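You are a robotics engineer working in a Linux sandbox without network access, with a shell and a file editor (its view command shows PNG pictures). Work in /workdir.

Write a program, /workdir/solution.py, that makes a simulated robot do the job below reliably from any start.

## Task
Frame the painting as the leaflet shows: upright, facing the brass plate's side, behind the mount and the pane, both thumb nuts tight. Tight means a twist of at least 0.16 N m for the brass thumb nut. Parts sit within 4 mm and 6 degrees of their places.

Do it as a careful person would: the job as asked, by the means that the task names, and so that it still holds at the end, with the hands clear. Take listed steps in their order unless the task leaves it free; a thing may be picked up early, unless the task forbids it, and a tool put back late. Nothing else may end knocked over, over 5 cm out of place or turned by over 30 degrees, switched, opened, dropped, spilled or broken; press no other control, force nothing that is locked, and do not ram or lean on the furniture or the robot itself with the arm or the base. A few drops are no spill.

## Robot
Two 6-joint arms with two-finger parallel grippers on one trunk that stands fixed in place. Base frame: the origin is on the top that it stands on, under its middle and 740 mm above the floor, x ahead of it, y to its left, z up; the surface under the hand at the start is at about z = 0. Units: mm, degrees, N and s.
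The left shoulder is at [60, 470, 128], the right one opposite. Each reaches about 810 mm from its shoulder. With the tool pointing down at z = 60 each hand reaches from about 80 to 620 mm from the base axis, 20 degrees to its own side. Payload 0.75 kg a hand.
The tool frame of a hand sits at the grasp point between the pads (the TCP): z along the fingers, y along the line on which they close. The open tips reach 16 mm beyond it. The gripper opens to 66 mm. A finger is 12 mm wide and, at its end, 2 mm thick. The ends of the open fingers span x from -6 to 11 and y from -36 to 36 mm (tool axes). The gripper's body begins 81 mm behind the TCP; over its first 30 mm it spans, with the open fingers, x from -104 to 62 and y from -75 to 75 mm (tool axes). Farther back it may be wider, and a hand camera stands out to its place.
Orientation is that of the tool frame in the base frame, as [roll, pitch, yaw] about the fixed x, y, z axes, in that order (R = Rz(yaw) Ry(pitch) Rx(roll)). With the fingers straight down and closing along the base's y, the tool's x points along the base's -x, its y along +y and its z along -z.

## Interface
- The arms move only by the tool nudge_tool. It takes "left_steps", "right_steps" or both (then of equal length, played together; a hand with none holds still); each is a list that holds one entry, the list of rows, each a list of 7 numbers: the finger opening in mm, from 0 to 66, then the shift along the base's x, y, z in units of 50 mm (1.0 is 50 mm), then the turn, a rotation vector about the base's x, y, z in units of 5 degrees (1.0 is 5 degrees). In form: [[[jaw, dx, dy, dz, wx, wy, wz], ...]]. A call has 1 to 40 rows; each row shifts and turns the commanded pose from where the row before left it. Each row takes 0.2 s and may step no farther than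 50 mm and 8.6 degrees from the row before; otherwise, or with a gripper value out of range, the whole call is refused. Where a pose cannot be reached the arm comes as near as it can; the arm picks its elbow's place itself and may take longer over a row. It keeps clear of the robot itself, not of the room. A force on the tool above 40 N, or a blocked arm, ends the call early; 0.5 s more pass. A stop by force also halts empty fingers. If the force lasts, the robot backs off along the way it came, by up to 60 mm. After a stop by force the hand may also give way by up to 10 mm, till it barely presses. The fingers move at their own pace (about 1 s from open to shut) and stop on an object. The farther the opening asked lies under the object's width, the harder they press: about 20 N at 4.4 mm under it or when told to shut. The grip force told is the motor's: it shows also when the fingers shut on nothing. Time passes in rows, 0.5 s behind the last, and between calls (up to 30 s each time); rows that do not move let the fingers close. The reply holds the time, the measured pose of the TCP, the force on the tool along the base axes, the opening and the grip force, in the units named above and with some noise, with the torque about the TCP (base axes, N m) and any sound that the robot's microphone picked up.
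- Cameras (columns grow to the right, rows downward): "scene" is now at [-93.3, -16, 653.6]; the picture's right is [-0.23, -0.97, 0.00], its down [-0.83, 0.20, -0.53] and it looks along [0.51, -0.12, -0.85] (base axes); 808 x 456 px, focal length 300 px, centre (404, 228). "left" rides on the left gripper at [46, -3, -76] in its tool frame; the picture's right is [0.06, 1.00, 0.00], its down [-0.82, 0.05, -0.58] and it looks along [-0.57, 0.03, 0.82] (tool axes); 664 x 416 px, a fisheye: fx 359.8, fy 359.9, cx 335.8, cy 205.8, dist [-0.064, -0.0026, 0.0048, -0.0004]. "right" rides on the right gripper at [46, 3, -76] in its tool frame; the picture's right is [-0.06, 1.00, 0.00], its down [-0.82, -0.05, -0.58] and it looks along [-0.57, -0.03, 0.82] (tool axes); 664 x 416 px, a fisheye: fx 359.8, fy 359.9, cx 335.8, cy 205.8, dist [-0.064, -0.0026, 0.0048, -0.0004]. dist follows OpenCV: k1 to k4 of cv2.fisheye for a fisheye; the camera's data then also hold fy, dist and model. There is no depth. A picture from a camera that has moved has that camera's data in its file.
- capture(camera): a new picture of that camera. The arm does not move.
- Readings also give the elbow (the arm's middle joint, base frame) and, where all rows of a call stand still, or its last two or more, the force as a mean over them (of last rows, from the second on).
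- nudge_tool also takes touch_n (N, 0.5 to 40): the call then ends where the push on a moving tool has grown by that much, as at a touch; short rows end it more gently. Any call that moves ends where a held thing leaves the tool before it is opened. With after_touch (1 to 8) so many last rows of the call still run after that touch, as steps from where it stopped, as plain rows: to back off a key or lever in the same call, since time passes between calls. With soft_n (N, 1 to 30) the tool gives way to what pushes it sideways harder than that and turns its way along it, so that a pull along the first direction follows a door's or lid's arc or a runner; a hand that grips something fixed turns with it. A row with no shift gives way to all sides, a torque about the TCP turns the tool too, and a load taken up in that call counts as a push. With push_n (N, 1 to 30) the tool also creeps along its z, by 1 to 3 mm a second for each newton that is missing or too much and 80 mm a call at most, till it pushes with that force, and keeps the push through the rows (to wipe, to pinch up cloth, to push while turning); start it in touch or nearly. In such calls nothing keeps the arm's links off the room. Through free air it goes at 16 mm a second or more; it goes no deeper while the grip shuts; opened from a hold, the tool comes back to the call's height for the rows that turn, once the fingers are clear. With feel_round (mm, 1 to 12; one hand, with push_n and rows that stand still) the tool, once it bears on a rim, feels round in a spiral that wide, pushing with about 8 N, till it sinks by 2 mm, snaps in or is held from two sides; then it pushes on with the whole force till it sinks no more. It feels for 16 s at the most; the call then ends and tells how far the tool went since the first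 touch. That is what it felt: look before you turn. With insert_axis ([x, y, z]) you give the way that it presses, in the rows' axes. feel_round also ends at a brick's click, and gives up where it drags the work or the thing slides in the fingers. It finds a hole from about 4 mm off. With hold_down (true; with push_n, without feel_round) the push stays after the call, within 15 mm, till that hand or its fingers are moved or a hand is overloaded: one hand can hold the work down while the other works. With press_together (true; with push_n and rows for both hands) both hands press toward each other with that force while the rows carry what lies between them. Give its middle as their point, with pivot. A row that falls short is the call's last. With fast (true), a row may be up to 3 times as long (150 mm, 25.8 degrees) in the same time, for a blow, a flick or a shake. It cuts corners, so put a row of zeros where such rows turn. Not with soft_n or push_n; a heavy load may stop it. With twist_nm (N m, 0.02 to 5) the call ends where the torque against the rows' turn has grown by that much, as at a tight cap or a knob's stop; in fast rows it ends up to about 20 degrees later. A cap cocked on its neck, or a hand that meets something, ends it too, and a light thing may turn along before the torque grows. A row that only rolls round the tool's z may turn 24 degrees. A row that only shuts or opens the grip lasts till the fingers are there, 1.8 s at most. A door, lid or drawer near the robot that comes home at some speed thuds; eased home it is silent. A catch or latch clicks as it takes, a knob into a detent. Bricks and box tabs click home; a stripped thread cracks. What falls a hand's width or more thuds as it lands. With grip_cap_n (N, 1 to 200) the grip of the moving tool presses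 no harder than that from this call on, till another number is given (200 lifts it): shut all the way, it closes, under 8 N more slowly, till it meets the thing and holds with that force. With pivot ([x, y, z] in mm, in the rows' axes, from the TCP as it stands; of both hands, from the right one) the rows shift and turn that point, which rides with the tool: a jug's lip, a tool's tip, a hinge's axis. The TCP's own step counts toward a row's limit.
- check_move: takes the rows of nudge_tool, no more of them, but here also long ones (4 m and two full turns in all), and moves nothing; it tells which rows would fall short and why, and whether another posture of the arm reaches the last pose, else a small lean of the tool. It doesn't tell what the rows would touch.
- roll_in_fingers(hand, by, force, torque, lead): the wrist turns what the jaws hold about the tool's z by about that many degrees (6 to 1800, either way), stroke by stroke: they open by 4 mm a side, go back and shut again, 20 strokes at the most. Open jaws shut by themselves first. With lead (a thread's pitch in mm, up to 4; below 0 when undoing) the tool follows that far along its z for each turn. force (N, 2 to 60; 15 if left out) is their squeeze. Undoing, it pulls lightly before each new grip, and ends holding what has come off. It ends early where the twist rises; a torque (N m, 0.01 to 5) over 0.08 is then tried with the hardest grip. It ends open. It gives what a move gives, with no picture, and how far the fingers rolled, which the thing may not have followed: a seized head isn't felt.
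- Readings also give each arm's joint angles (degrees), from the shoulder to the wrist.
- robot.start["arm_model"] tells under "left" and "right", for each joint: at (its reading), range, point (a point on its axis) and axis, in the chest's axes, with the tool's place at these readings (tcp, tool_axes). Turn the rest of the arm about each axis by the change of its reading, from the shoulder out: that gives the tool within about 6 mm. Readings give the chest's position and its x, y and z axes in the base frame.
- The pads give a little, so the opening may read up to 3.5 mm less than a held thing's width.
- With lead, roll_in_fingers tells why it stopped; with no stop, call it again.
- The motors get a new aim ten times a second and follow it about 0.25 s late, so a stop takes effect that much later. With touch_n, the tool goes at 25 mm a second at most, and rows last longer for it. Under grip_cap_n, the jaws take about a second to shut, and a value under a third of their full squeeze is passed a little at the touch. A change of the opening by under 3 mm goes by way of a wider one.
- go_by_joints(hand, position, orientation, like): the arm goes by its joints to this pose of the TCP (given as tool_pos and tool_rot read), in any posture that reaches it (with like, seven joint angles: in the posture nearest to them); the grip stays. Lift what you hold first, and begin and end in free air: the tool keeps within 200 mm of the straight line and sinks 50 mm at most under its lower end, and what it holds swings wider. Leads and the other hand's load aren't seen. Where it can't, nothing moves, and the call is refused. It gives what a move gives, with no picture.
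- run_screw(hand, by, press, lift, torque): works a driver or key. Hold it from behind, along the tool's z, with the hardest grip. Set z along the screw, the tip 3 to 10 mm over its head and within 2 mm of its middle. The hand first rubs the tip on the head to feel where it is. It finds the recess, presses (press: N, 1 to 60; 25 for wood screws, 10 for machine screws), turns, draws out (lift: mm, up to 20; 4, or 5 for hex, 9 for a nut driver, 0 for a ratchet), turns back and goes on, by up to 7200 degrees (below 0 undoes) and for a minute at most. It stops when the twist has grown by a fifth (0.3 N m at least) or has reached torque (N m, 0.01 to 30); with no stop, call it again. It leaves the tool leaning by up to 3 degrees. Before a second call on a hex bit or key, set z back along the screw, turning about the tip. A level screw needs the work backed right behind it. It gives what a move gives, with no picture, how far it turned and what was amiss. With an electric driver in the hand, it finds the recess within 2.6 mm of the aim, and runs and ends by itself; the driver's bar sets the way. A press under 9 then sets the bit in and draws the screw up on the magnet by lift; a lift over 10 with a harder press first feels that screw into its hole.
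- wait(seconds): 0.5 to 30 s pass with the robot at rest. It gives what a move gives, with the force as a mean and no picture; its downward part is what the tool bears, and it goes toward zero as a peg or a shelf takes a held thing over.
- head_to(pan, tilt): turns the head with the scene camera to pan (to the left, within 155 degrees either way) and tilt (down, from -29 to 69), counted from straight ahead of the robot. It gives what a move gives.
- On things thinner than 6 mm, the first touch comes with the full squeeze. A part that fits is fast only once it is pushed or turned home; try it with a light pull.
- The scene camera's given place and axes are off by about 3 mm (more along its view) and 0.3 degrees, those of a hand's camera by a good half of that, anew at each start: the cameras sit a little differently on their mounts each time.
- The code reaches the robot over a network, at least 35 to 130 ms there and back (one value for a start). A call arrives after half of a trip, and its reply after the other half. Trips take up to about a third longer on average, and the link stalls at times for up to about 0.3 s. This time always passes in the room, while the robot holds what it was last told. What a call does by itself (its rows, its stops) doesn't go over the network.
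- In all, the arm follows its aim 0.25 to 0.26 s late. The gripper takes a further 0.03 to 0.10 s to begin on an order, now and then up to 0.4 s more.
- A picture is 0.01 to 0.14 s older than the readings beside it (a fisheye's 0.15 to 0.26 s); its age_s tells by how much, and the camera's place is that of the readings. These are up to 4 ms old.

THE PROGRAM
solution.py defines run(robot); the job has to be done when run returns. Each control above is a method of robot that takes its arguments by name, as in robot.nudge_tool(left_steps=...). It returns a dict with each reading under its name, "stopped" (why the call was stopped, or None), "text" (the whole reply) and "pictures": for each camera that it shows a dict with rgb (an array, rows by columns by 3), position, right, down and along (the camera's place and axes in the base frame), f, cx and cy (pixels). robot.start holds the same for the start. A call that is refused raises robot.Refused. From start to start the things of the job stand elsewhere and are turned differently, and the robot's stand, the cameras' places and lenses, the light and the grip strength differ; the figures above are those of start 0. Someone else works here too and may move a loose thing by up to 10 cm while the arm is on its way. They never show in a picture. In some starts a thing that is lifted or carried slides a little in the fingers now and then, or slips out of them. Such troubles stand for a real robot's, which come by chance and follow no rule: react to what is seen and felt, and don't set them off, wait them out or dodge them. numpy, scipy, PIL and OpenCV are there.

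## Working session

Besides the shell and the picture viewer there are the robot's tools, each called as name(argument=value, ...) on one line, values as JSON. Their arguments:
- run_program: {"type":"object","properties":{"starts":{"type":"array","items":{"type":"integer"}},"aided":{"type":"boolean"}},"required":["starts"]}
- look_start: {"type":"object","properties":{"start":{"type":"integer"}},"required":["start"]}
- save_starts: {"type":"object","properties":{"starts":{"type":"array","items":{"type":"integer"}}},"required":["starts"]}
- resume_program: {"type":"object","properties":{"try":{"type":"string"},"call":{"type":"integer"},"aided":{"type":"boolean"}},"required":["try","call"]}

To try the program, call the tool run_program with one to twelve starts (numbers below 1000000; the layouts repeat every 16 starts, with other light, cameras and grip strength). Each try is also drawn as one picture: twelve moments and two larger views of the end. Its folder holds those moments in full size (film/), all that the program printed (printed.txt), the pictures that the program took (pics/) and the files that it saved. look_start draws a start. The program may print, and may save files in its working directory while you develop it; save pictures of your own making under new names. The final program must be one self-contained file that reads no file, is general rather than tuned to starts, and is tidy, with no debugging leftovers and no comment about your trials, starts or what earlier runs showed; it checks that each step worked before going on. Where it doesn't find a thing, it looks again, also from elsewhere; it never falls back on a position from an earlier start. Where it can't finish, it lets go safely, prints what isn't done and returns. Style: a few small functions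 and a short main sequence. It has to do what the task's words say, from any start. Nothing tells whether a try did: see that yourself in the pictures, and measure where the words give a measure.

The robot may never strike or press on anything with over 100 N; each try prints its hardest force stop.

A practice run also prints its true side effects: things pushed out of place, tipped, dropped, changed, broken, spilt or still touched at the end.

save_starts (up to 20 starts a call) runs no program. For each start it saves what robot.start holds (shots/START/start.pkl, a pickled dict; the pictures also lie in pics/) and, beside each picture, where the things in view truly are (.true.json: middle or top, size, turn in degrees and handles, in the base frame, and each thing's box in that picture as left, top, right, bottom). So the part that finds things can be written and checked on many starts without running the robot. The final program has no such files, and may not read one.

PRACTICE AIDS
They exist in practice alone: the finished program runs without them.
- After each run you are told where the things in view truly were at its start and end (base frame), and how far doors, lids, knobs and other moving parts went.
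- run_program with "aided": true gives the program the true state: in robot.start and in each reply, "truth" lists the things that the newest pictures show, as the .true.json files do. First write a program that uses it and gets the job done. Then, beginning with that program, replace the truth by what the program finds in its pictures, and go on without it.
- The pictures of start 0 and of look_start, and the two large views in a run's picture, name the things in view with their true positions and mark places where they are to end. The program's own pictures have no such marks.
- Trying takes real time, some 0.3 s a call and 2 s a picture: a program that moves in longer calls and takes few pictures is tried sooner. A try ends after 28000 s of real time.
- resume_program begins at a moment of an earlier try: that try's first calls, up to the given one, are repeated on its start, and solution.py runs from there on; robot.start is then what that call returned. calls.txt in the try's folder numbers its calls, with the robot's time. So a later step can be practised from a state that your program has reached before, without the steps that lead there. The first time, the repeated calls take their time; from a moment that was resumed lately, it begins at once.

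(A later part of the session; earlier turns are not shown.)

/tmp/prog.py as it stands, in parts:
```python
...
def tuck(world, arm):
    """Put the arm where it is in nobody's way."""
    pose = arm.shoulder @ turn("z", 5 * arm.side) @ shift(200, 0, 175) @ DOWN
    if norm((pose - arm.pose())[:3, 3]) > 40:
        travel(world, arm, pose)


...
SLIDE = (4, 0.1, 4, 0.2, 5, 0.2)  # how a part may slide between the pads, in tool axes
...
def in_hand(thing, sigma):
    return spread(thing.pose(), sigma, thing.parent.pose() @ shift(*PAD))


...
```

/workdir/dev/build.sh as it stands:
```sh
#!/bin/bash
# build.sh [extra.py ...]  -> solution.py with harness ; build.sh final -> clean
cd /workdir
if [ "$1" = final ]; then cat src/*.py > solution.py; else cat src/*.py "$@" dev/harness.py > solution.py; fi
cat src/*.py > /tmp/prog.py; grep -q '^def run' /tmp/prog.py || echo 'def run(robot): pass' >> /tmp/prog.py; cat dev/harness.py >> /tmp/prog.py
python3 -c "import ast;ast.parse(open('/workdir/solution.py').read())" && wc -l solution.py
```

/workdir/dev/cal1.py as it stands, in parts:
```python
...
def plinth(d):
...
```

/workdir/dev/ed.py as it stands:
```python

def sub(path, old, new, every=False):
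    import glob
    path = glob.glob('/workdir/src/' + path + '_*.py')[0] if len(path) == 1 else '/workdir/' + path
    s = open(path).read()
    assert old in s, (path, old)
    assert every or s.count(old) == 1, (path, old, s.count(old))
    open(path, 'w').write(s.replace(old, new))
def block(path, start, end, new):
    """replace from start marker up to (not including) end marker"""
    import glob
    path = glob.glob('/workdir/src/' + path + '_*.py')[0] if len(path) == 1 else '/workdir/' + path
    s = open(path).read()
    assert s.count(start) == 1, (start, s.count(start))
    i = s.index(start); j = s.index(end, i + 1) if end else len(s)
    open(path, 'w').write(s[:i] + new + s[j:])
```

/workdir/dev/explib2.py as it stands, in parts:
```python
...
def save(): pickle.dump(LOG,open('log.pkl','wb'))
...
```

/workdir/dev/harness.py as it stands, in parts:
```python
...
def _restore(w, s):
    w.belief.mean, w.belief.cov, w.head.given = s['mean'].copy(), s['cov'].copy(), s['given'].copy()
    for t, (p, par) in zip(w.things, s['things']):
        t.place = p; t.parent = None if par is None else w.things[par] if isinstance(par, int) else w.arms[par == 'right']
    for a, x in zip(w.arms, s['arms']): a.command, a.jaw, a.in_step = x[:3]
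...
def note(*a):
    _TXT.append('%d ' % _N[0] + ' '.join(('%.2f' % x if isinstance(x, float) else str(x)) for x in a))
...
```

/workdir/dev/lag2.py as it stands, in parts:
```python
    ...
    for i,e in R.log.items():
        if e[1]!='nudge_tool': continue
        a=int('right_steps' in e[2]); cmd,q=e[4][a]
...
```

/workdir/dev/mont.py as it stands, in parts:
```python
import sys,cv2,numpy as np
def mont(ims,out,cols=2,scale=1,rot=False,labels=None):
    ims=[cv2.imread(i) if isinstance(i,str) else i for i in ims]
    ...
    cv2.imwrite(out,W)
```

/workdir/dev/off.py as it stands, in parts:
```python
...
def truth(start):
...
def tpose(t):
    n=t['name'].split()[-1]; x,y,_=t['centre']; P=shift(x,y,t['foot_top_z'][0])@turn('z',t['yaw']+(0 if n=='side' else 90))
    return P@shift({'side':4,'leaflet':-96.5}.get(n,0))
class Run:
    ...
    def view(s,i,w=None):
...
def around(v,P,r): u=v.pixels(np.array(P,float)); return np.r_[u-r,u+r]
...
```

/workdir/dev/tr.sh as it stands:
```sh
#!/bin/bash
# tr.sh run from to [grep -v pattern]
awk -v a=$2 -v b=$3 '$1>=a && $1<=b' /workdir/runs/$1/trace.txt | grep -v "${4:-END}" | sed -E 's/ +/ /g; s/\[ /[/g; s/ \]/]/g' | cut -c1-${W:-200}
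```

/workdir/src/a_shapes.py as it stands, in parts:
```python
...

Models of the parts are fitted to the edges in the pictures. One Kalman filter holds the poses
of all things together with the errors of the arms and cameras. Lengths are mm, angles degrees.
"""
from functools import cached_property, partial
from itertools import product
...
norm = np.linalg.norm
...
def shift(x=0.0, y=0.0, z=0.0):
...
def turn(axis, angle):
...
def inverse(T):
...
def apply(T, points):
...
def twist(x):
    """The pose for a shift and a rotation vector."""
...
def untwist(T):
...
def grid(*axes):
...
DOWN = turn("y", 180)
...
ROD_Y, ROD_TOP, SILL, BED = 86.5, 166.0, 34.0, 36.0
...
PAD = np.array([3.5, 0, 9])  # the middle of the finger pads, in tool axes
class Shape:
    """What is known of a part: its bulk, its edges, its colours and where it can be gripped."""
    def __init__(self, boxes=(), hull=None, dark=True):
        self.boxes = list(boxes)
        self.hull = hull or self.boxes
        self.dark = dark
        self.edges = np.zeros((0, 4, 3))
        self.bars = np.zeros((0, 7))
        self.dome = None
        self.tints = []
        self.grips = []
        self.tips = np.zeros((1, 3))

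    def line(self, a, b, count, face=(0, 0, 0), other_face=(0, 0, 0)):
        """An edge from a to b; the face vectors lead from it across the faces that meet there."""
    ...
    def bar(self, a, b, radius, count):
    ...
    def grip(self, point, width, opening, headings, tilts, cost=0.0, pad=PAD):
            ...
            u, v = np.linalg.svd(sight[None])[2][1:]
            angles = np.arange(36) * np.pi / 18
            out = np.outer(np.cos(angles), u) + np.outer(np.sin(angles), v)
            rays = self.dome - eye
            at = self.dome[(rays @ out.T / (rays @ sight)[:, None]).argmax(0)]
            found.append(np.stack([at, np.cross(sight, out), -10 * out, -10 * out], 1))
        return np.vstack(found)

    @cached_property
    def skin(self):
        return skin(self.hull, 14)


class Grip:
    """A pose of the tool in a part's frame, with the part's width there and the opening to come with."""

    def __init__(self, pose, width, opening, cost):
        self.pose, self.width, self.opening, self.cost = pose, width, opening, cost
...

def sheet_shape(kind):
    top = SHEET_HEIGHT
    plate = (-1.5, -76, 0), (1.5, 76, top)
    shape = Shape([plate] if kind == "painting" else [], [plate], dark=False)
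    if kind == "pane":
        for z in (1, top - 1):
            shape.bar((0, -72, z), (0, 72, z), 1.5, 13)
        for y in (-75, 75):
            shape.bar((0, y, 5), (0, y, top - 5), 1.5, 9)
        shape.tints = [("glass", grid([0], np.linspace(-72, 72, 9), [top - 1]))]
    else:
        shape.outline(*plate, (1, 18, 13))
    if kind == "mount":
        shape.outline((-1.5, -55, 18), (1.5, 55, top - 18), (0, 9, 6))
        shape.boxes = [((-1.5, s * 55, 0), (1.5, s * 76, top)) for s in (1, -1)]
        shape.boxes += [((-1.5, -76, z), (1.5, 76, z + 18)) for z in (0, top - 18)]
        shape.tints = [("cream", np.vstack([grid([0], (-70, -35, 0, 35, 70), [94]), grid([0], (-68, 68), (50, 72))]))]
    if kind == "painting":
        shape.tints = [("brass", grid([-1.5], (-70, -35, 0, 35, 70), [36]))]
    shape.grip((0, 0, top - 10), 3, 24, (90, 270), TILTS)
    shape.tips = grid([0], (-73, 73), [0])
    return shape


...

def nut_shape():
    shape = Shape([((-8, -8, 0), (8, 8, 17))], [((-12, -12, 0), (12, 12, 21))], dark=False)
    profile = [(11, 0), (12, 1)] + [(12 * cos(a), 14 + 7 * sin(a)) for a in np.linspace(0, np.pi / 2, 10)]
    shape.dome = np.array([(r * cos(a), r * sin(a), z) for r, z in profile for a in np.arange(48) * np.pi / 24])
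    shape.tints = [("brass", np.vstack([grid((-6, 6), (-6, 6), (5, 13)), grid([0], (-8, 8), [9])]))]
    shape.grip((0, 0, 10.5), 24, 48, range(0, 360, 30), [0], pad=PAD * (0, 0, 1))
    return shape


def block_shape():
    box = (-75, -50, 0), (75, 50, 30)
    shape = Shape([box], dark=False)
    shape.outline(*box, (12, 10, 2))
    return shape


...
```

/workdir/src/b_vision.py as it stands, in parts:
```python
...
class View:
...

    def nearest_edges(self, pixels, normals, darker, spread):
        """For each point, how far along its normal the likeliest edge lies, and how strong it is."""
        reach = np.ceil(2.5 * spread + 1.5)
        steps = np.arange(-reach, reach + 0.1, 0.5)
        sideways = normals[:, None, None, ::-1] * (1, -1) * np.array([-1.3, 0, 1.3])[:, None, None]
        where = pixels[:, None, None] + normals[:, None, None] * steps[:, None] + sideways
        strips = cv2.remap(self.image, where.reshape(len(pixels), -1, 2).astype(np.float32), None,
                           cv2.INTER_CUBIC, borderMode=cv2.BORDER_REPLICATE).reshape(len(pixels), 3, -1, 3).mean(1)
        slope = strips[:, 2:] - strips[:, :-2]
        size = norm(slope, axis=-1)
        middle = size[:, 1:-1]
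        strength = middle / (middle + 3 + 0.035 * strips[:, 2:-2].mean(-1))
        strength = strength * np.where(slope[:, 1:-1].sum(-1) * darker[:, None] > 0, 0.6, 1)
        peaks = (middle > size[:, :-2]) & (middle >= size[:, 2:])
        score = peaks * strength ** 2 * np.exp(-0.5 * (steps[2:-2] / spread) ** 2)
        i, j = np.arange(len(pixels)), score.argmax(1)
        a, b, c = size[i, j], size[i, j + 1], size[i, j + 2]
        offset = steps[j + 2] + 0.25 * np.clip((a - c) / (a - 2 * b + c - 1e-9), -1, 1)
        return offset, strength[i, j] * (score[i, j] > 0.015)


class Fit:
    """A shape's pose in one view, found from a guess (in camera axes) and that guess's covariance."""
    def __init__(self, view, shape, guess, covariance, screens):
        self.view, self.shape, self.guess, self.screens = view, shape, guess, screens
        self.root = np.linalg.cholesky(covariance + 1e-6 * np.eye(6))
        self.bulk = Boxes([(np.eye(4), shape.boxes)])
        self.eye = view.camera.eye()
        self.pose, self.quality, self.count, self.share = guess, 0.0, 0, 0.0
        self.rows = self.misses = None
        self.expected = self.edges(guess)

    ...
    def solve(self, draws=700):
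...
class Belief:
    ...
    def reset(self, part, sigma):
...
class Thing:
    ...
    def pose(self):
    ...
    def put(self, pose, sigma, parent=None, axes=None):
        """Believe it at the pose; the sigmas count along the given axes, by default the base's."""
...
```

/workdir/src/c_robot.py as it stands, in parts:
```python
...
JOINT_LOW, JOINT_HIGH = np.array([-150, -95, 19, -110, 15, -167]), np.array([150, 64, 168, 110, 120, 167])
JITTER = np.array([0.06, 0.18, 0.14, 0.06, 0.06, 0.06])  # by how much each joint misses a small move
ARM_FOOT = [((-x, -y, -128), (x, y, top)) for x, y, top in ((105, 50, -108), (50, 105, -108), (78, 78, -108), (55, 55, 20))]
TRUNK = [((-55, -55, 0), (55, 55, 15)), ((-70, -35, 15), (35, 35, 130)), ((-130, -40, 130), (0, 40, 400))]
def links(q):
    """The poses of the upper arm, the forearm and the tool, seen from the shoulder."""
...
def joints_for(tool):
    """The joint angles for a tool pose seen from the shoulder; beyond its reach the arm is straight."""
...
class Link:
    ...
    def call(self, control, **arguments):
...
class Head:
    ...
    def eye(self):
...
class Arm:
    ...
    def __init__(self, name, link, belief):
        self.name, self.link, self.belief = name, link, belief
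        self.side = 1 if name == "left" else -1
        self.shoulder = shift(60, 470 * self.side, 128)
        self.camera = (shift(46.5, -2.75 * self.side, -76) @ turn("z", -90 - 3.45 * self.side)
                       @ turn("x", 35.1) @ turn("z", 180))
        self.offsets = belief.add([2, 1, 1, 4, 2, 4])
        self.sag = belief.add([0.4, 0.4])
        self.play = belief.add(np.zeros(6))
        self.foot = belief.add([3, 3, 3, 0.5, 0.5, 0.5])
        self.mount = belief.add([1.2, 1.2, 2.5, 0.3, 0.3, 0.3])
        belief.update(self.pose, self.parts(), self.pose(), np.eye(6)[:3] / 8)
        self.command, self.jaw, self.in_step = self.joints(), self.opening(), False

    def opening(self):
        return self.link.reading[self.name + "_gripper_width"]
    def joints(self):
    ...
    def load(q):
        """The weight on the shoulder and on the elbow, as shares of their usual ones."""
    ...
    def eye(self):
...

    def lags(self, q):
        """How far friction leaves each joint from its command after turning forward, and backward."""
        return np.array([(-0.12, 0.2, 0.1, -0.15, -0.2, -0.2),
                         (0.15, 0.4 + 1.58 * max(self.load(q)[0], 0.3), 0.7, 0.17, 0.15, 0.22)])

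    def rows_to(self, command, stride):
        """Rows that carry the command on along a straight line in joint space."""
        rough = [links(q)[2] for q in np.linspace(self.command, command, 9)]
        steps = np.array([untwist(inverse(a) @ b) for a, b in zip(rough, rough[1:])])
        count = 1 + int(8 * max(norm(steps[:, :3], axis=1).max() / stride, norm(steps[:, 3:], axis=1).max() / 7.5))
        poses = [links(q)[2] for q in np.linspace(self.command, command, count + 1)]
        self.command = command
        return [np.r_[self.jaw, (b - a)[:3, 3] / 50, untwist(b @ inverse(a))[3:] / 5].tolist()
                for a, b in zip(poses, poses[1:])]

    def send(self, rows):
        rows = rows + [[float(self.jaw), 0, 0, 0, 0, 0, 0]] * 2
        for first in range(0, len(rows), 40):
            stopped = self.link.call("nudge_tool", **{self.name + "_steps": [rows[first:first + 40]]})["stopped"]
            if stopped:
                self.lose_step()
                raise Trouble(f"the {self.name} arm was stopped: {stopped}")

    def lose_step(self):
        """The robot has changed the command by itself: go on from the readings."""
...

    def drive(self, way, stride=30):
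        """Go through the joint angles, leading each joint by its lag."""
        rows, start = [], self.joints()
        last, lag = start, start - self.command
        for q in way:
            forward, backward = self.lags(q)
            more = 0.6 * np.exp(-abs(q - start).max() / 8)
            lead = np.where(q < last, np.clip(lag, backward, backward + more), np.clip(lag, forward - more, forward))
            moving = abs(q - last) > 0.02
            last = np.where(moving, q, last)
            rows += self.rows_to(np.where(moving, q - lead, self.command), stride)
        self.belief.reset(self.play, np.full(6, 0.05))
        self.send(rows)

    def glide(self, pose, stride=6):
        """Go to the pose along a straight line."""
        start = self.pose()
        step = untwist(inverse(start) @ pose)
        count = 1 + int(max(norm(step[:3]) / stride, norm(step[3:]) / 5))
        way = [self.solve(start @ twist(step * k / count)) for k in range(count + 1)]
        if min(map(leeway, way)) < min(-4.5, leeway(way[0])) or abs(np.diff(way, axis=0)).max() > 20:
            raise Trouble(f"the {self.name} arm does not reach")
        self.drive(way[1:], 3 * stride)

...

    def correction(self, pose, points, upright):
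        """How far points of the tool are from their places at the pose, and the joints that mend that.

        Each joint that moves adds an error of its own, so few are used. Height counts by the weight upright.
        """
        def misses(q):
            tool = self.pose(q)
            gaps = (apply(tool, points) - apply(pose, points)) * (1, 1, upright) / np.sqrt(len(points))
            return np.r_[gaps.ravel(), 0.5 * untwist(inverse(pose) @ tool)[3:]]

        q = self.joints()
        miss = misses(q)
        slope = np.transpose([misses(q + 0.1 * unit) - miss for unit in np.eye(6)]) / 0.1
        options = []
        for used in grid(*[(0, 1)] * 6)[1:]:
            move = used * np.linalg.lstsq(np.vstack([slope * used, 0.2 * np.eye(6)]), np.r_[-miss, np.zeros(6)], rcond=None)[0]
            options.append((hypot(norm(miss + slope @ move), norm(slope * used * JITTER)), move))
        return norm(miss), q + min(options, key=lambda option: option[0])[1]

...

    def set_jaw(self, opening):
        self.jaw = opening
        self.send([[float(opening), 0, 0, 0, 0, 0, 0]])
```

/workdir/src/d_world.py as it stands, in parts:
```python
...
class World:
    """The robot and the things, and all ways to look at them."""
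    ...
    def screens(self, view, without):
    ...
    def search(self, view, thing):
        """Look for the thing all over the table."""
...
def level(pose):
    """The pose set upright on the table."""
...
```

```bash
cd /workdir/dev && sed -n 390,394p ../runs/010_start3/calls.txt | cut -c1-100; python3 - <<'EOF'
from ed import *
block('a','def nut_shape','def block_shape','''def nut_shape():
    shape = Shape([((-6, -6, 3), (6, 6, 17))], [((-12, -12, 0), (12, 12, 21))], dark=False)
    profile = [(8.2, 0), (12, 3.5)] + [(12 * cos(a), 13 + 8 * sin(a)) for a in np.linspace(0, np.pi / 2, 10)]
    shape.dome = np.array([(r * cos(a), r * sin(a), z) for r, z in profile for a in np.arange(48) * np.pi / 24])
    shape.tints = [("brass", np.vstack([grid((-6, 6), (-6, 6), (6, 14)), grid([0], (-8, 8), [10])]))]
    shape.grip((0, 0, 11.5), 24, 48, range(0, 360, 30), (0, 20, -20), pad=PAD * (0, 0, 1))
    return shape


''')
block('c','    def lags','    def rows_to','''    def lag(self, q, direction):
        """How far weight and friction leave each joint from its command after a turn in the direction."""
        shoulder, elbow = self.load(q)
        friction = np.array([0.1, 0.1 + 0.85 * max(shoulder, 0.2), 0.4, 0.09, 0.12, 0.1])
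        return self.bias + (0, 1.15 * shoulder, 0.5 * elbow, 0, 0, 0) - direction * friction

''')
sub('c','''        self.command, self.jaw, self.in_step = self.joints(), self.opening(), False
''','''        self.command, self.jaw, self.in_step = self.joints(), self.opening(), False
        self.bias = np.zeros(6)
''')
block('c','    def drive','    def glide','''    def drive(self, way, stride=30, **stops):
        """Go through the joint angles, leading each joint by its lag."""
        rows, last = [], self.joints()
        for q in way:
            moving = abs(q - last) > 0.04
            rows += self.rows_to(np.where(moving, q - self.lag(q, np.sign(q - last)), self.command), stride)
            last = np.where(moving, q, last)
        self.belief.reset(self.play, np.full(6, 0.05))
        self.send(rows, **stops)

''')
block('c','    def correction','    def set_jaw','''    def miss(self, pose, points):
        """How far points of the tool are from their places at the pose; height counts little."""
        tool = self.pose()
        gaps = (apply(tool, points) - apply(pose, points)) * (1, 1, 0.25)
        return hypot(norm(gaps, axis=1).max(), 0.4 * norm(untwist(inverse(pose) @ tool)[3:]))

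    def settle(self, pose, points, tolerance):
        """In free air, aim at the pose till the tool is there, and learn the joints' bias on the way."""
        goal = self.solve(pose)
        for _ in range(6):
            if self.miss(pose, points) < tolerance:
                return
            start = self.joints()
            wanted = abs(goal - start) > (0.04, 0.2, 0.25, 0.04, 0.04, 0.04)
            self.drive([np.where(wanted, goal, start)], 10)
            self.bias = np.clip(self.bias + 0.25 * wanted * np.clip(self.joints() - goal, -0.5, 0.5), -0.7, 0.7)

''')
sub('c','JITTER = np.array([0.06, 0.18, 0.14, 0.06, 0.06, 0.06])  # by how much each joint misses a small move\n','')
sub('c','    def send(self, rows):','    def send(self, rows, **stops):')
sub('c','[rows[first:first + 40]]})','[rows[first:first + 40]]}, **stops)')
EOF
cat > resume.py <<'EOF'
# resume.py RUN CALL > x_state.py : embeds the world's state at that (non-move) call
import sys,pickle,base64,zlib
log={e[0]:e for e in pickle.load(open(f'/workdir/runs/{sys.argv[1]}/log.pkl','rb'))}; n=int(sys.argv[2]); s=log[n][4]
s['reading']=None
print(f'''
def _resumed(robot):
    import base64, zlib, pickle
    world = World(robot); _restore(world, pickle.loads(zlib.decompress(base64.b64decode({base64.b64encode(zlib.compress(pickle.dumps(s)))!r})))); _N[0] = {n}
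    return world
''')
EOF
python3 resume.py 010_start3 392 > x_state.py; cat > x_nut.py <<'EOF'
def run(robot):
    world = _resumed(robot); arm = world.arms[1]; link = world.link; nut = world.nuts[0]
    def rep(tag, r):
        c = link.call("capture", camera="left"); t = min((t for t in c['truth'] if 'nut' in t['name']), key=lambda t: -t['centre'][2])
        note('NUT', tag, 'q5 %.1f' % arm.joints()[5], 'T', r['right_ft_torque'], 'w', arm.opening(), r['right_gripper_force'], t['centre'], t['yaw'], t['foot_top_z'], r['stopped'], r.get('sound'))
    def roll(by, per=8, **k):
        axis = links(arm.command)[2][:3, 2]; n = int(np.ceil(abs(by) / per))
        r = link.call("nudge_tool", right_steps=[[[arm.jaw, 0, 0, 0, *(axis * by / n / 5)]] * n + [[arm.jaw, 0, 0, 0, 0, 0, 0]] * 2], **k)
        arm.command = arm.command + np.eye(6)[5] * by
        if r['stopped']: arm.lose_step()
        return r
    z = 161.5; done = False
    for stroke in range(10):
        arm.set_jaw(36)
        roll(-150 - arm.command[5], 23)
        q = arm.joints(); R = level(arm.pose()); R[:3, 3] = 0
        goal = shift(*apply(world.plinth.pose(), (0, -ROD_Y, z + 20.5))) @ R @ turn("x", 180)
        arm.settle(goal, [PAD * (0, 0, 1)], 0.6)
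        arm.set_jaw(0); rep('shut', link.reading)
        r = roll(296, twist_nm=0.1); rep('stroke', r)
        z -= 0.6
        if r['stopped']: break
    for k in range(16):
        r = roll(3 if k < 10 else 8); rep('step', r)
    arm.set_jaw(48); arm.glide(arm.pose() @ shift(z=-40), 8); tuck(world, arm)
    for radius, tilt, az in ((130, 0, 30), (150, 0, 30), (170, 0, 30), (190, 0, 30), (210, 0, 30), (150, 0, 0), (130, -20, 30), (150, -20, 30), (110, -20, 30)):
        out = []
        for rollv in range(-150, 151, 30):
            keep = arm.command.copy(); rows = []
            P = shift(60, -470, 20) @ turn("z", az) @ shift(radius) @ turn("y", -tilt) @ DOWN @ turn("z", rollv)
            for h in (250, 200, 150, 100, 50, 0): rows += arm.rows_to(joints_for(inverse(arm.shoulder) @ shift(z=h) @ P), 30)
            arm.command = keep
            try: r = robot.check_move(right_steps=[rows[:40]])
            except robot.Refused as e: note('REF', str(e)); continue
            note('CHK', radius, tilt, az, rollv, len(rows), {k: v for k, v in r.items() if k not in ('text', 'truth', 'pictures')} if radius == 130 and rollv == 0 else '', r['text'][:260].replace('\n', ' '))
EOF
cd .. && dev/build.sh dev/x_state.py dev/x_nut.py
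```

```text
390 655.9 s nudge_tool
391 656.0 s capture
392 656.1 s capture
393 715.8 s roll_in_fingers
394 715.9 s capture
1545 solution.py
```

resume_program(try="010_start3", call=392, aided=true)

```text
start 3: the program ran to its end; ended at 870 s after 212 calls; force stops 0; side effects: none; picture: runs/011_start3/film.png
truly, at the start (base frame, mm): grooved frame side middle [203.0, -187.0, 52.0], turned 155.0 degrees; grooved frame side middle [126.0, -151.0, 52.0], turned 17.0 degrees; wheat field painting middle [167.0, 294.0, 65.0], turned -121.0 degrees; cream window mount middle [261.0, 237.0, 65.0], turned -121.0 degrees; clear pane middle [214.0, 265.0, 65.0], turned -121.0 degrees; frame top rail middle [346.0, -315.0, 11.0], turned 105.0 degrees; brass thumb nut middle [201.0, -321.0, 11.0], turned -80.0 degrees; brass thumb nut middle [191.0, -397.0, 11.0], turned 104.0 degrees; slate plinth middle [280.0, 0.0, 83.0], turned -90.0 degrees; leaflet middle [525.0, -235.0, 133.0], turned -89.0 degrees; slotted block middle [214.0, 265.0, 15.0], turned -121.0 degrees
truly, at the end (base frame, mm): grooved frame side middle [281.0, -85.0, 88.0], turned -91.0 degrees; grooved frame side middle [281.0, 80.0, 88.0], turned 92.0 degrees; wheat field painting middle [291.0, -2.0, 87.0], turned -90.0 degrees; cream window mount middle [282.0, -2.0, 87.0], turned -90.0 degrees; clear pane middle [272.0, -2.0, 87.0], turned -90.0 degrees; frame top rail middle [281.0, -2.0, 145.0], turned -90.0 degrees; brass thumb nut middle [281.0, -89.0, 166.0], turned -136.0 degrees; brass thumb nut middle [191.0, -397.0, 11.0], turned 104.0 degrees; slate plinth middle [281.0, -3.0, 83.0], turned -90.0 degrees; slotted block middle [212.0, 267.0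, 15.0], turned -121.0 degrees; leaflet middle [525.0, -235.0, 133.0], turned -89.0 degrees
calls 505 cpu 2 troubles 0
```

```bash
cd /workdir; grep NUT runs/011_start3/trace.txt | cut -c1-220; grep -A12 'NUT shut' runs/011_start3/trace.txt | grep move | sed -n 10,20p | sed -E 's/ +/ /g' | cut -c1-170; grep 'CHK 130 0 30 0 \|CHK 210 0 30 0 \|REF' runs/011_start3/trace.txt | head -5
```

```text
397 NUT shut q5 -150.6 T [-0.21, 0.17, 0.0] w 22.40 32.60 [281.0, -86.0, 172.0] -94.00 [162.0, 183.0] None None
399 NUT stroke q5 144.6 T [-0.16, 0.19, 0.08] w 22.40 33.00 [280.0, -86.0, 172.0] -29.00 [161.0, 182.0] None None
409 NUT shut q5 -149.6 T [-0.17, 0.13, 0.05] w 22.80 32.90 [280.0, -86.0, 172.0] -29.00 [161.0, 182.0] None None
411 NUT stroke q5 146.1 T [0.07, 0.1, 0.06] w 22.40 33.00 [280.0, -86.0, 171.0] 33.00 [160.0, 181.0] None None
421 NUT shut q5 -149.8 T [-0.17, 0.2, 0.05] w 22.40 32.80 [280.0, -86.0, 171.0] 38.00 [160.0, 181.0] None None
423 NUT stroke q5 145.7 T [-0.01, 0.17, 0.09] w 22.40 33.00 [280.0, -87.0, 170.0] 103.00 [160.0, 181.0] None None
429 NUT shut q5 -150.1 T [-0.25, 0.01, 0.04] w 22.40 32.80 [280.0, -87.0, 170.0] 107.00 [160.0, 181.0] None None
431 NUT stroke q5 145.6 T [0.09, 0.08, 0.1] w 22.40 32.90 [280.0, -87.0, 169.0] 176.00 [159.0, 180.0] None None
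438 NUT shut q5 -149.9 T [0.06, -0.12, -0.05] w 22.40 32.90 [280.0, -87.0, 169.0] 177.00 [159.0, 180.0] None None
440 NUT stroke q5 145.5 T [-0.13, 0.2, 0.07] w 22.40 33.20 [283.0, -86.0, 168.0] -119.00 [158.0, 179.0] None None
445 NUT shut q5 -150.1 T [-0.32, 0.16, 0.11] w 22.80 32.80 [283.0, -86.0, 168.0] -118.00 [158.0, 179.0] None None
447 NUT stroke q5 145.6 T [-0.19, 0.18, 0.06] w 22.80 33.00 [279.0, -87.0, 168.0] -56.00 [157.0, 178.0] None None
455 NUT shut q5 -149.9 T [0.03, 0.01, -0.03] w 22.40 32.70 [279.0, -87.0, 168.0] -55.00 [157.0, 178.0] None None
457 NUT stroke q5 145.8 T [0.19, 0.25, 0.01] w 22.40 33.00 [280.0, -87.0, 168.0] 9.00 [158.0, 179.0] None None
467 NUT shut q5 -150.1 T [0.2, -0.09, 0.02] w 22.40 32.90 [287.0, -89.0, 167.0] 25.00 [156.0, 177.0] None None
469 NUT stroke q5 -6.9 T [0.13, -0.06, -0.18] w 22.40 32.60 [285.0, -89.0, 167.0] -118.00 [156.0, 177.0] stopped in row 19 (right hand): the torque grew by the amount asked; the commanded pose is now the measured one Non
471 NUT step q5 -5.5 T [0.1, 0.11, 0.21] w 22.40 32.70 [285.0, -89.0, 167.0] -120.00 [156.0, 177.0] None None
473 NUT step q5 -2.7 T [-0.16, 0.33, 0.24] w 22.40 33.70 [286.0, -89.0, 167.0] -122.00 [156.0, 177.0] None None
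475 NUT step q5 0.3 T [0.49, -0.09, 0.19] w 22.40 33.40 [286.0, -89.0, 167.0] -125.00 [156.0, 177.0] None None
477 NUT step q5 2.8 T [-0.01, 0.24, 0.27] w 22.40 32.60 [286.0, -89.0, 166.0] -127.00 [156.0, 177.0] None None
479 NUT step q5 6.0 T [0.02, 0.15, 0.3] w 22.40 32.60 [286.0, -89.0, 166.0] -129.00 [156.0, 177.0] None None
481 NUT step q5 8.7 T [0.2, 0.01, 0.37] w 22.40 33.10 [286.0, -89.0, 166.0] -131.00 [156.0, 177.0] None None
483 NUT step q5 11.7 T [0.0, 0.17, 0.4] w 22.80 33.00 [286.0, -89.0, 166.0] -133.00 [156.0, 177.0] None None
485 NUT step q5 15.1 T [-0.02, 0.18, 0.3] w 22.80 33.10 [286.0, -89.0, 166.0] -133.00 [156.0, 177.0] None None
487 NUT step q5 18.3 T [0.32, 0.15, 0.26] w 23.10 33.10 [286.0, -89.0, 166.0] -133.00 [156.0, 177.0] None None
489 NUT step q5 21.5 T [-0.09, 0.23, 0.26] w 23.10 33.00 [286.0, -89.0, 166.0] -134.00 [156.0, 177.0] None None
491 NUT step q5 29.8 T [0.2, 0.22, 0.13] w 22.80 32.80 [286.0, -89.0, 166.0] -134.00 [156.0, 177.0] None None
493 NUT step q5 38.1 T [0.59, -0.06, 0.16] w 22.40 32.30 [286.0, -89.0, 166.0] -134.00 [156.0, 177.0] None None
495 NUT step q5 45.7 T [0.63, -0.07, 0.28] w 22.80 33.50 [284.0, -89.0, 166.0] -135.00 [156.0, 177.0] None None
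497 NUT step q5 53.7 T [0.58, -0.04, 0.23] w 23.10 33.10 [283.0, -89.0, 166.0] -135.00 [156.0, 177.0] None None
499 NUT step q5 62.1 T [0.42, -0.05, 0.12] w 22.80 33.60 [282.0, -89.0, 166.0] -135.00 [156.0, 177.0] None None
501 NUT step q5 69.9 T [0.46, -0.04, 0.2] w 22.40 33.30 [282.0, -89.0, 167.0] -136.00 [156.0, 177.0] None None
408 move r 3 t 688.90 [280.7 -86.7 179.2 | 179.6 0.3 24.6] lag [-0.05 0.31 0.44 -0.2 -0.18 -0.27] w 22.80 F [2.2, 2.1, 7.0] 
410 move r 39 t 697.40 [280.6 -86.6 178.0 | -179.6 0.8 88.9] lag [ -0.09 0.55 0.31 -0.09 0.03 295.49] w 22.40 F [-0.9, -2.9, 2.4] 
412 move r 3 t 698.90 [280.9 -86.1 177.8 | -179.7 0.6 88.8] lag [-0.1 0.51 0.41 -0.06 -0.25 -0.45] w 36.60 F [0.6, 0.0, 3.6] 
413 move r 15 t 702.50 [281.1 -87.0 177.6 | 179.4 0.6 24.7] lag [ -0.14 0.55 0.39 -0.14 -0.03 -296.46] w 36.60 F [-0.1, -1.7, 0.6] 
414 move r 4 t 703.90 [281.0 -86.0 180.2 | 179.9 0.3 24.7] lag [-0.17 2.36 0.34 -0.08 0.08 -0.31] w 36.60 F [5.3, 6.8, -1.6] 
415 move r 3 t 705.10 [281.0 -86.0 180.5 | 180.0 0.2 24.7] lag [-0.17 2.3 0.37 0.08 0.02 -0.31] w 36.60 F [4.7, 7.0, -0.1] 
416 move r 3 t 706.40 [281.1 -86.3 180.9 | 179.9 0.1 24.7] lag [-0.15 2.23 0.41 -0.04 -0.23 -0.29] w 36.60 F [5.7, 7.3, -0.8] 
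417 move r 3 t 707.60 [280.8 -86.4 181.4 | 179.9 0.1 24.8] lag [-0.13 2.18 0.38 -0.24 -0.16 -0.37] w 36.60 F [7.1, 10.0, 1.2] 
418 move r 3 t 708.90 [280.8 -86.6 181.3 | 179.9 0.1 24.8] lag [-0.14 2.14 0.45 -0.26 -0.2 -0.41] w 36.60 F [5.8, 9.3, 0.4] 
419 move r 3 t 710.10 [281.4 -84.7 185.5 | -179.8 -0.4 24.8] lag [-0.09 2.06 0.55 -0.27 -0.02 -0.36] w 36.60 F [2.5, 3.4, -2.3] 
420 move r 3 t 711.50 [283.9 -85.4 185.8 | -179.9 -0.7 24.6] lag [-0.3 2.05 0.52 -0.51 -0.18 -0.38] w 22.40 F [5.6, 5.6, 0.5] 
505 CHK 130 0 30 0 15 {'stopped': None, 'right hand would fall short': "row 15 (row 15: the arm would meet the robot's body; short by 23.0 mm and 0.0 degrees; no clear posture reaches the last pose from here; it does with the tool turned by [-7.0, 13.0, 0.0] degrees about the base axes)"} right hand would fall short: row 15 (row 15: the arm would meet the robot's body; short by 23.0 mm and 0.0 degrees; no clear posture reaches the last pose from here; it does with the tool turned by [-7.0, 13.0, 0.0] degrees about the base axes)
505 CHK 210 0 30 0 15  every row is in reach
```

```bash
cd /workdir
python3 - <<'EOF'
import re
rows={}
for l in open('runs/011_start3/trace.txt'):
    if ' CHK ' in l:
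        p=l.split(); m=re.search(r'short by ([\d.]+) mm',l)
        rows.setdefault(tuple(p[2:5]),[]).append(('%3.0f'%float(m[1])+('b' if 'body' in l else 'x')) if m else '   .')
print(' '*17,*['%4d'%r for r in range(-150,151,30)])
for k,v in rows.items(): print('%-17s'%' '.join(k),*v)
EOF
python3 -c "
from PIL import Image
im=Image.open('/workdir/runs/010_start0/film.png'); print(im.size); w,h=im.size; im.crop((0,int(h*.55),w,h)).save('/workdir/pics/a.png')"
```

```text
                  -150 -120  -90  -60  -30    0   30   60   90  120  150
130 0 30           23b   7b   5b   7b   4b  23b   7b   7b   5b   5b  23b
150 0 30           24b  11b  10b  12b   4b    .  22b  12b   9b  11b   8b
170 0 30             .  21b    .  21b    .    .    .  19b    .  19b    .
190 0 30             .    .    .    .    .    .    .    .    .    .    .
210 0 30             .    .    .    .    .    .    .    .    .    .    .
150 0 0             9b  21b  22b  22b  22b    .   4b  25b  21b  15b   4b
130 -20 30         26b  24b  21b  22b  24b    .  24b  22b  20b  23b  24b
150 -20 30           .  24b  16b  11b    .    .    .  19b  16b   5b    .
110 -20 30          7b  24b  22b  23b   5b   6b   8b  23b  20b  23b   3b
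(1280, 1000)
```

View /workdir/pics/a.png

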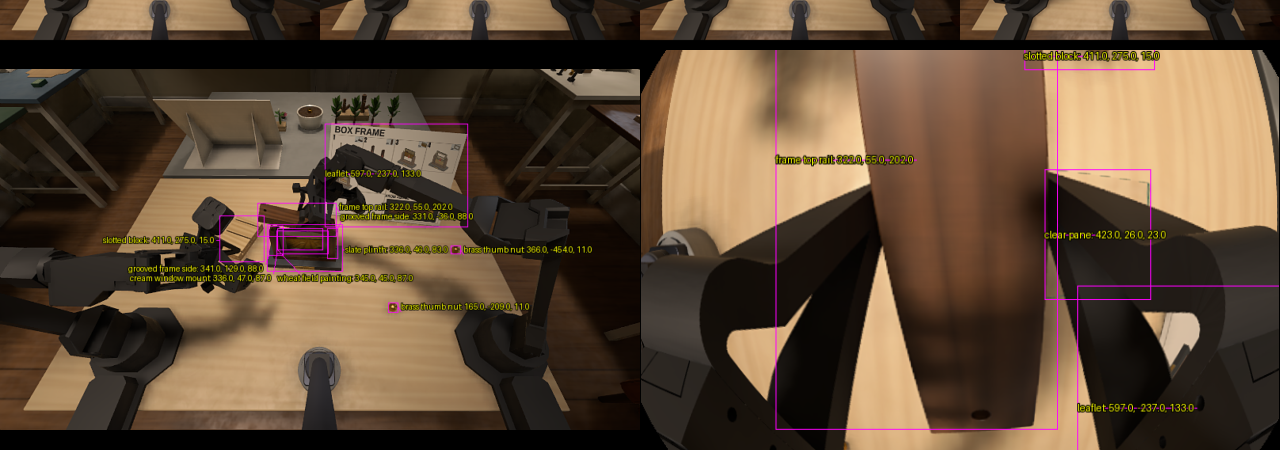

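```bash
cd /workdir && grep '> insert\|> put_down\|> pick\|TROUBLE\|let_go' runs/010_start0/trace.txt | cut -c1-60 | tail -12; W=170 dev/tr.sh 010_start0 290 352 'fit\|END\|capture\|line_up\|move. 3\|move . 3\|inspect' | sed -E 's/ F \[.*//; s/ t [0-9.]+//' | tail -42
```

```text
220 < let_go None painting3[339.6 55.4 37.0 | 0.1 0.1 0.3] p
225 > pick  left mount4[462.6 260.8 12.1 | 0.4 -0.8 -21.3] g
234 > insert  mount4[460.5 261.8 44.0 | 1.0 -0.6 -22.0] grip
269 > let_go  mount4[330.7 52.6 45.7 | -0.0 -0.5 0.1] 7 (0.7
271 < let_go None mount4[330.5 54.9 37.0 | 0.1 0.1 0.3] plin
276 > pick  left pane5[409.2 280.2 14.5 | 0.0 0.1 -21.8] gri
286 > insert  pane5[408.6 283.4 45.9 | 0.4 0.5 -21.4] grip[-
324 > let_go  pane5[327.6 53.6 64.1 | 0.0 -1.8 0.5] 7 (0.70 
326 < let_go None pane5[320.4 54.2 37.1 | 0.1 0.1 0.4] plint
331 > pick  right top rail6[259.1 -371.3 -0.7 | -0.0 -0.0 -9
346 > insert  top rail6[259.0 -370.5 33.8 | 0.0 0.1 -94.0] g
351 TROUBLE the right arm does not reach
291 = 2 pane5[319.2 57.6 161.2 | 1.5 0.1 0.3] mid [319.3 56.3 212.1] TRUE [320.0, 51.0, 212.0] -90.00 0 inhand [22.5 0.0 100.2 | -169.1 -0.0 89.8]
292 move l 5 [319.0 52.2 248.9 | 179.6 11.4 90.2] lag [-0.26 2.45 0.26 0.23 -0.01 -0.31] w 2.20
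296 = 1 pane5[319.8 55.4 145.5 | 0.1 -0.4 0.6] mid [319.5 55.3 196.5] TRUE [320.0, 50.0, 200.0] -90.00 2 inhand [24.0 0.0 102.9 | -168.1 -0.0 89.8]
299 = 1 pane5[320.5 54.2 145.0 | 0.2 -0.7 0.7] mid [319.9 54. 196.] TRUE [320.0, 50.0, 201.0] -90.00 2 inhand [23.9 0.0 105.6 | -167.7 -0.0 89.8]
305 move l 5 [317.8 54.0 258.8 | 179.2 12.8 89.9] lag [-0.06 0. 0.49 -0.03 -0.36 0.32] w 2.20
307 = 1 pane5[319.4 53.0 145.8 | 0.3 -0.8 0.4] mid [318.8 52.8 196.8] TRUE [319.0, 50.0, 207.0] -90.00 3 inhand [24.3 -0.0 110.8 | -166.9 -0.0 89.7]
308 move l 5 [317.9 56.9 261.1 | 179.8 12.9 90.2] lag [-0.28 2.3 0.55 0.21 -0.12 -0.5] w 2.20
312 move l 4 [319.5 56.7 264.4 | 179.5 13.8 90.6] lag [-0.05 0.02 0.69 0.09 -0.01 -0.11] w 2.20
315 = 1 pane5[320.7 55.1 144.8 | 0.3 -0.5 0.6] mid [320.3 54.8 195.8] TRUE [320.0, 52.0, 211.0] -90.00 4 inhand [26.8 -0.1 115.6 | -165.9 -0.0 89.6]
316 move l 7 [321.2 55.3 252.0 | -179.9 12.3 90.0] lag [-0.09 -0.01 0.78 0.05 -0.2 -0.08] w 2.20
318 = 0 pane5[321.2 56.9 133.4 | 1.8 0.1 0.3] mid [321.3 55.3 184.4] TRUE [322.0, 51.0, 200.0] -90.00 3 inhand [26.8 -0.0 115.5 | -165.9 0.0 89.7]
319 move l 8 [320.0 57.9 230.6 | 179.4 15.0 89.9] lag [-0.06 1.17 0.12 0.09 -0.02 -0.04] w 2.20
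320 = 0 pane5[321.3 53.8 112.1 | -0.9 -0.5 0.4] mid [320.8 54.7 163.1] TRUE [321.0, 49.0, 179.0] -91.00 9 inhand [26.8 -0.0 115.5 | -165.9 0.0 89.7]
321 move l 9 [324.1 61.5 202.5 | 179.3 14.2 89.8] lag [0.7 -0.67 -0.14 0.48 0.78 0.4] w 2.30
322 = 0 pane5[325.5 59.1 84.0 | -0.1 -0.6 0.3] mid [324.9 59.2 134.9] TRUE [324.0, 39.0, 157.0] -91.00 33 inhand [26.8 -0.0 115.5 | -165.9 0.0 89.7]
323 move l 9 [323.5 58.3 191.3 | 178.3 16.5 89.6] lag [0.96 -2.53 -0.81 0.27 0.67 0.39] w 2.50
324 = 1 pane5[327.6 53.6 64.1 | 0.0 -1.8 0.5] mid [326. 53.6 115.1] TRUE [323.0, 37.0, 154.0] -92.00 37 inhand [31.5 0.3 123.3 | -163.5 0.2 89.6]
324 > let_go pane5[327.6 53.6 64.1 | 0.0 -1.8 0.5] 7 (0.70 0.70 0.30 0.30 0.30 1.50) plinth0[329.5 54.3 1.1 | 0.1 0.1 0.4] [320.4 54.2 37.1 | 0.1 0.1 0.4]
326 move l 9 [315.5 64.6 202.7 | -179.4 13.5 89.8] lag [-0.3 2.32 0.79 0.04 0.1 -0.14] w 7.00
326 < let_go None pane5[320.4 54.2 37.1 | 0.1 0.1 0.4] plinth0[329.5 54.3 1.1 | 0.1 0.1 0.4]
328 = 0 pane5[320.3 54.2 37.1 | 0.1 0.1 0.5] mid [320.4 54.1 88.1] TRUE [318.0, 38.0, 151.0] -95.00 40
328 < insert None pane5[320.3 54.2 37.1 | 0.1 0.1 0.5]
329 move l 28 [258.6 487.5 303.1 | 179.9 -0.1 -174.9] lag [-0.16 0.92 0.1 -0.11 -0.05 0.15] w 7.00
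331 = 1 pane5[321.3 54.2 37.2 | 0.1 0.2 1.5] mid [321.4 54.2 88.2] TRUE [321.0, 38.0, 151.0] -86.00 41
331 > choose 
331 < choose (2.15 right grip[0.0 7.3 18.8 | -180.0 -28.0 -90.0] 1)
331 > pick right top rail6[259.1 -371.3 -0.7 | -0.0 -0.0 -94.1] grip[0.0 7.3 18.8 | -180.0 -28.0 -90.0]
332 move r 18 [292.1 -374.1 67.8 | -179.9 -27.5 176.1] lag [0. -0.3 0.32 -0.43 -0.08 -0.15] w 65.60
333 = 1 top rail6[259.1 -371.3 -0.7 | -0.0 0.0 -94.1] mid [259.1 -371.3 9.8] TRUE [257.0, -374.0, 11.0] -5.00 0
334 move r 5 [283.1 -372.6 46.6 | 179.9 -28.2 175.8] lag [-0.2 0.25 -0.01 -0.29 -0.03 0.17] w 65.60
335 = 1 top rail6[259.0 -371.1 -0.7 | -0.0 0.0 -94.1] mid [259. -371.1 9.8] TRUE [257.0, -374.0, 11.0] -5.00 0
336 move r 8 [267.2 -369.6 18.7 | 179.9 -27.9 176.2] lag [0.15 0.38 -0.17 -0.15 0.02 0.22] w 65.60
344 move r 8 [267.8 -371.3 51.9 | 179.9 -27.1 176.0] lag [0.05 1.83 0.79 -0.11 -0.6 -0.05] w 43.60
346 = 2 top rail6[259.0 -370.5 33.8 | 0.0 0.1 -94.0] mid [259. -370.5 44.3] TRUE [257.0, -373.0, 45.0] -4.00 0 inhand [-0.5 0.1 20.0 | -152.9 0.0 -90.0]
346 < pick None top rail6[259.0 -370.5 33.8 | 0.0 0.1 -94.0]
346 > insert top rail6[259.0 -370.5 33.8 | 0.0 0.1 -94.0] grip[0.0 7.3 18.8 | -180.0 -28.0 -90.0] 1
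348 move l 27 [183.8 158.4 237.1 | -179.1 45.2 146.1] lag [-0.17 -0.53 0.33 -0.28 0.23 -0.11] w 66.00
351 = 3 top rail6[321.6 62.2 193.2 | -20.1 1.1 -177.0] mid [321.6 58.6 203.1] TRUE [322.0, 55.0, 202.0] -87.00 20 inhand [3.3 0.2 20.4 | -171.6 0.2 -91.2]
351 TROUBLE the right arm does not reach
351 Traceback (most recent call last):
```

```bash
cd /workdir/dev && python3 - <<'EOF'
from off import *
ims=[]
for run,i,r,sc in (('010_start8',224,130,1.6),('010_start8',226,65,3.2),('010_start0',295,130,1.6)):
    R=Run(run); w,v=R.view(i); t=w.things[5]; b=around(v,apply(t.pose(),(0,0,40)),r).astype(int).clip(0)
    L=np.log(v.image+20); c=L[...,1]-0.75*L[...,0]-0.25*L[...,2]
    im=np.clip(128+c*600,0,255).astype(np.uint8)[b[1]:b[3],b[0]:b[2]]
    ims.append(cv2.cvtColor(cv2.resize(im,None,fx=sc,fy=sc),cv2.COLOR_GRAY2BGR))
mont(ims,'../pics/a.png',3)
EOF
```

```text
(no output)
```

View /workdir/pics/a.png

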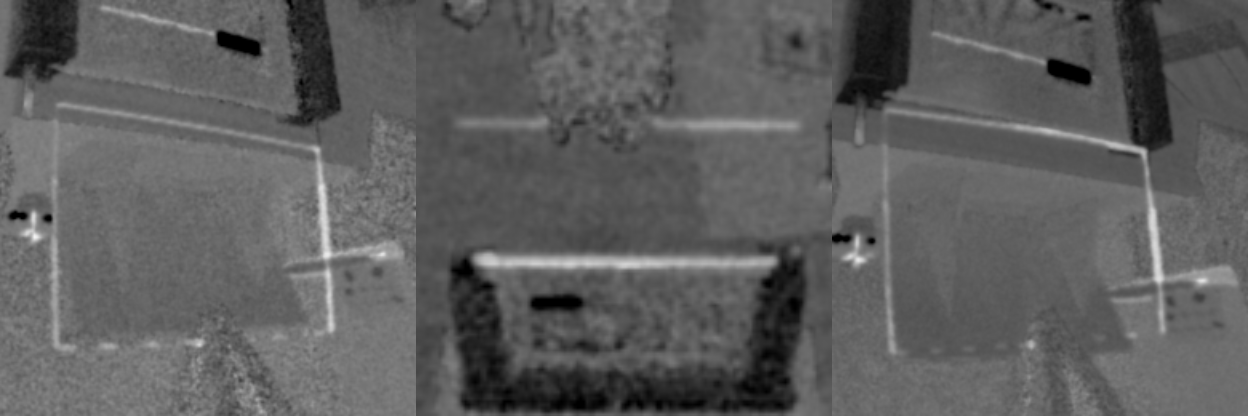

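```bash
cd /workdir/dev && python3 - <<'EOF'
from ed import *
sub('a','from functools import','from copy import copy\nfrom functools import')
sub('a','''        self.dome = None
''','''        self.dome = None
        self.glass = False
''')
block('a','''    if kind == "pane":''','''        shape.tints = [("glass"''','''    if kind == "pane":
        shape.glass = shape.dark = True
        for s, z in ((1, PZ), (-1, top - PZ)):
            shape.bar((0, -72, z), (0, 72, z), PR, 13)
            shape.bar((0, s * PY, 5), (0, s * PY, top - 5), PR, 7)
            for y in (-76, 76):
                shape.line((-1, y, z), (1, y, z), 3, (0, -y, 0), (0, -y, 0))
''')
sub('a','def sheet_shape','PZ, PY, PR = 0.5, 75.5, 1.4\ndef sheet_shape')
sub('b','''    def nearest_edges(''','''    @cached_property
    def rims(self):
        """The same view in which only green shows, as darkness: the rim of the pane is green."""
        view = copy(self)
        view.__dict__.pop("slopes", None)
        view.image = np.dstack([70 + np.log(self.image + 40) @ np.float32([135, -180, 45])] * 3).clip(0)
        return view

    def nearest_edges(''')
sub('b','''        self.view, self.shape, self.guess, self.screens = view, shape, guess, screens
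''','''        self.view = view.rims if shape.glass else view
        self.shape, self.guess, self.screens = shape, guess, screens
''')
EOF
cd .. && dev/build.sh >/dev/null; cd dev; cat > t_pane.py <<'EOF'
from off import *
V=[]
for run in ('010_start0','010_start3','010_start6','010_start8'):
    R=Run(run); n=0
    for i in R.caps:
        st=R.log[i][4]
        if not isinstance(st['things'][5][1],str): continue
        T={t['name'].split()[-1]:t for t in R.log[i][3]['truth']}
        if 'pane' not in T or T['pane']['tilt']>3: continue
        n+=1
        if n>14: break
        w,v=R.view(i); t=w.things[5]; P0=[p for k,p in truth(R.startno) if k=='plinth'][0]
        c=np.array(T['pane']['centre'])+w.plinth.pose()[:3,3]-P0[:3,3]
        t.put(shift(*c-apply(t.pose(),(0,0,51)))@t.pose(),np.zeros(6),t.parent); V.append((run[-1],i,w,v,t,c))
def ev(show=False):
    Q=[]; s=sheet_shape('pane'); rng=np.random.default_rng(1)
    for r,i,w,v,t,c in V:
        g=inverse(v.camera.eye())@t.pose(); sl=in_hand(t,SLIDE); 
        if show: g=g@twist(rng.multivariate_normal(np.zeros(6),sl))
        f=Fit(v,s,g,(sl if show else 0)+np.diag([1,1,1,.3,.3,.3]),w.screens(v,[t])).solve(700 if show else 100); Q.append(f.quality)
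        if show: print(r,i,'own' if v.camera is t.parent else 'head' if v.camera is w.head else 'obs','%.2f'%f.quality,(apply(v.camera.eye()@f.pose,(0,0,51))-c).round(0),end=' | ' if len(Q)%4 else '\n')
    return np.mean(Q)
for name,vals in (('PZ',(0,.5,1)),('PY',(75,75.5,76)),('PR',(1,1.3,1.6))):
    k=getattr(prog,name); o=[]
    for x in vals: setattr(prog,name,x); o.append('%.3f'%ev())
    setattr(prog,name,k); print(name,vals,o)
ev(True)
EOF
python3 t_pane.py
```

```text
PZ (0, 0.5, 1) ['0.516', '0.500', '0.488']
PY (75, 75.5, 76) ['0.493', '0.500', '0.502']
PR (1, 1.3, 1.6) ['0.429', '0.487', '0.489']
0 285 own 0.50 [-1.  4.  2.] | 0 286 head 0.60 [ 0.  2. -2.] | 0 289 obs 0.51 [-1. -0. -1.] | 0 290 own 0.51 [-0.  2.  3.]
0 291 head 0.34 [ 1.  1. -4.] | 0 295 obs 0.46 [-1. -2. -1.] | 0 296 own 0.54 [-0.  4.  7.] | 0 298 obs 0.51 [-1. -2. -0.]
0 299 own 0.47 [ 0. -3.  0.] | 0 306 obs 0.53 [-1. -2.  0.] | 0 307 own 0.48 [-0.  2.  1.] | 0 317 obs 0.48 [ 0.  0. -1.]
0 318 own 0.53 [-1. -2.  3.] | 3 276 own 0.51 [-1.  2. -1.] | 3 277 head 0.77 [-1.  2. -2.] | 3 280 obs 0.53 [-1.  0. -1.]
3 281 own 0.53 [-1.  4.  1.] | 3 282 head 0.47 [-0. -2. -1.] | 3 290 obs 0.47 [-1. -2. -2.] | 3 291 own 0.50 [-1.  3.  1.]
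3 298 obs 0.43 [-0. -1. -1.] | 3 299 own 0.54 [-1.  2.  1.] | 3 306 obs 0.48 [-0. -0. -1.] | 3 307 own 0.57 [-2.  5.  5.]
3 314 obs 0.48 [-0. -1. -1.] | 3 315 own 0.53 [-1. -3.  0.] | 3 317 obs 0.52 [-1. -1. -0.] | 6 222 own 0.56 [ 0.  2. -1.]
6 223 head 0.55 [-0.  1. -0.] | 6 226 obs 0.48 [ 0. -1. -0.] | 6 227 own 0.55 [-0.  1. -1.] | 6 228 head 0.41 [0. 2. 1.]
6 232 obs 0.52 [-1. -2. -0.] | 6 233 own 0.55 [-0. -2.  4.] | 6 239 obs 0.57 [-0. -1. -1.] | 6 240 own 0.56 [0. 3. 3.]
6 249 obs 0.47 [ 0. -1. -1.] | 6 250 own 0.57 [ 0. -0.  2.] | 6 252 obs 0.50 [-0. -0. -1.] | 6 253 own 0.55 [-1. -1.  4.]
6 255 obs 0.55 [-1. -2.  1.] | 8 220 own 0.62 [3. 7. 2.] | 8 221 head 0.73 [ 2.  3. -5.] | 8 224 obs 0.60 [-1. -1. -0.]
8 225 own 0.49 [-1. -2. -3.] | 8 226 head 0.48 [-1. -0.  1.] | 8 230 obs 0.50 [-0. -1. -2.] | 8 231 own 0.49 [-1.  2.  1.]
8 234 obs 0.49 [-0. -1. -1.] | 8 235 own 0.52 [-1. -1.  4.] | 8 237 obs 0.55 [-1. -1.  1.] | 8 238 own 0.57 [-1.  3.  5.]
8 240 obs 0.51 [-1. -1. -1.] | 8 241 own 0.52 [-1.  4.  8.] | 8 249 obs 0.55 [-1. -1.  0.] | 
```

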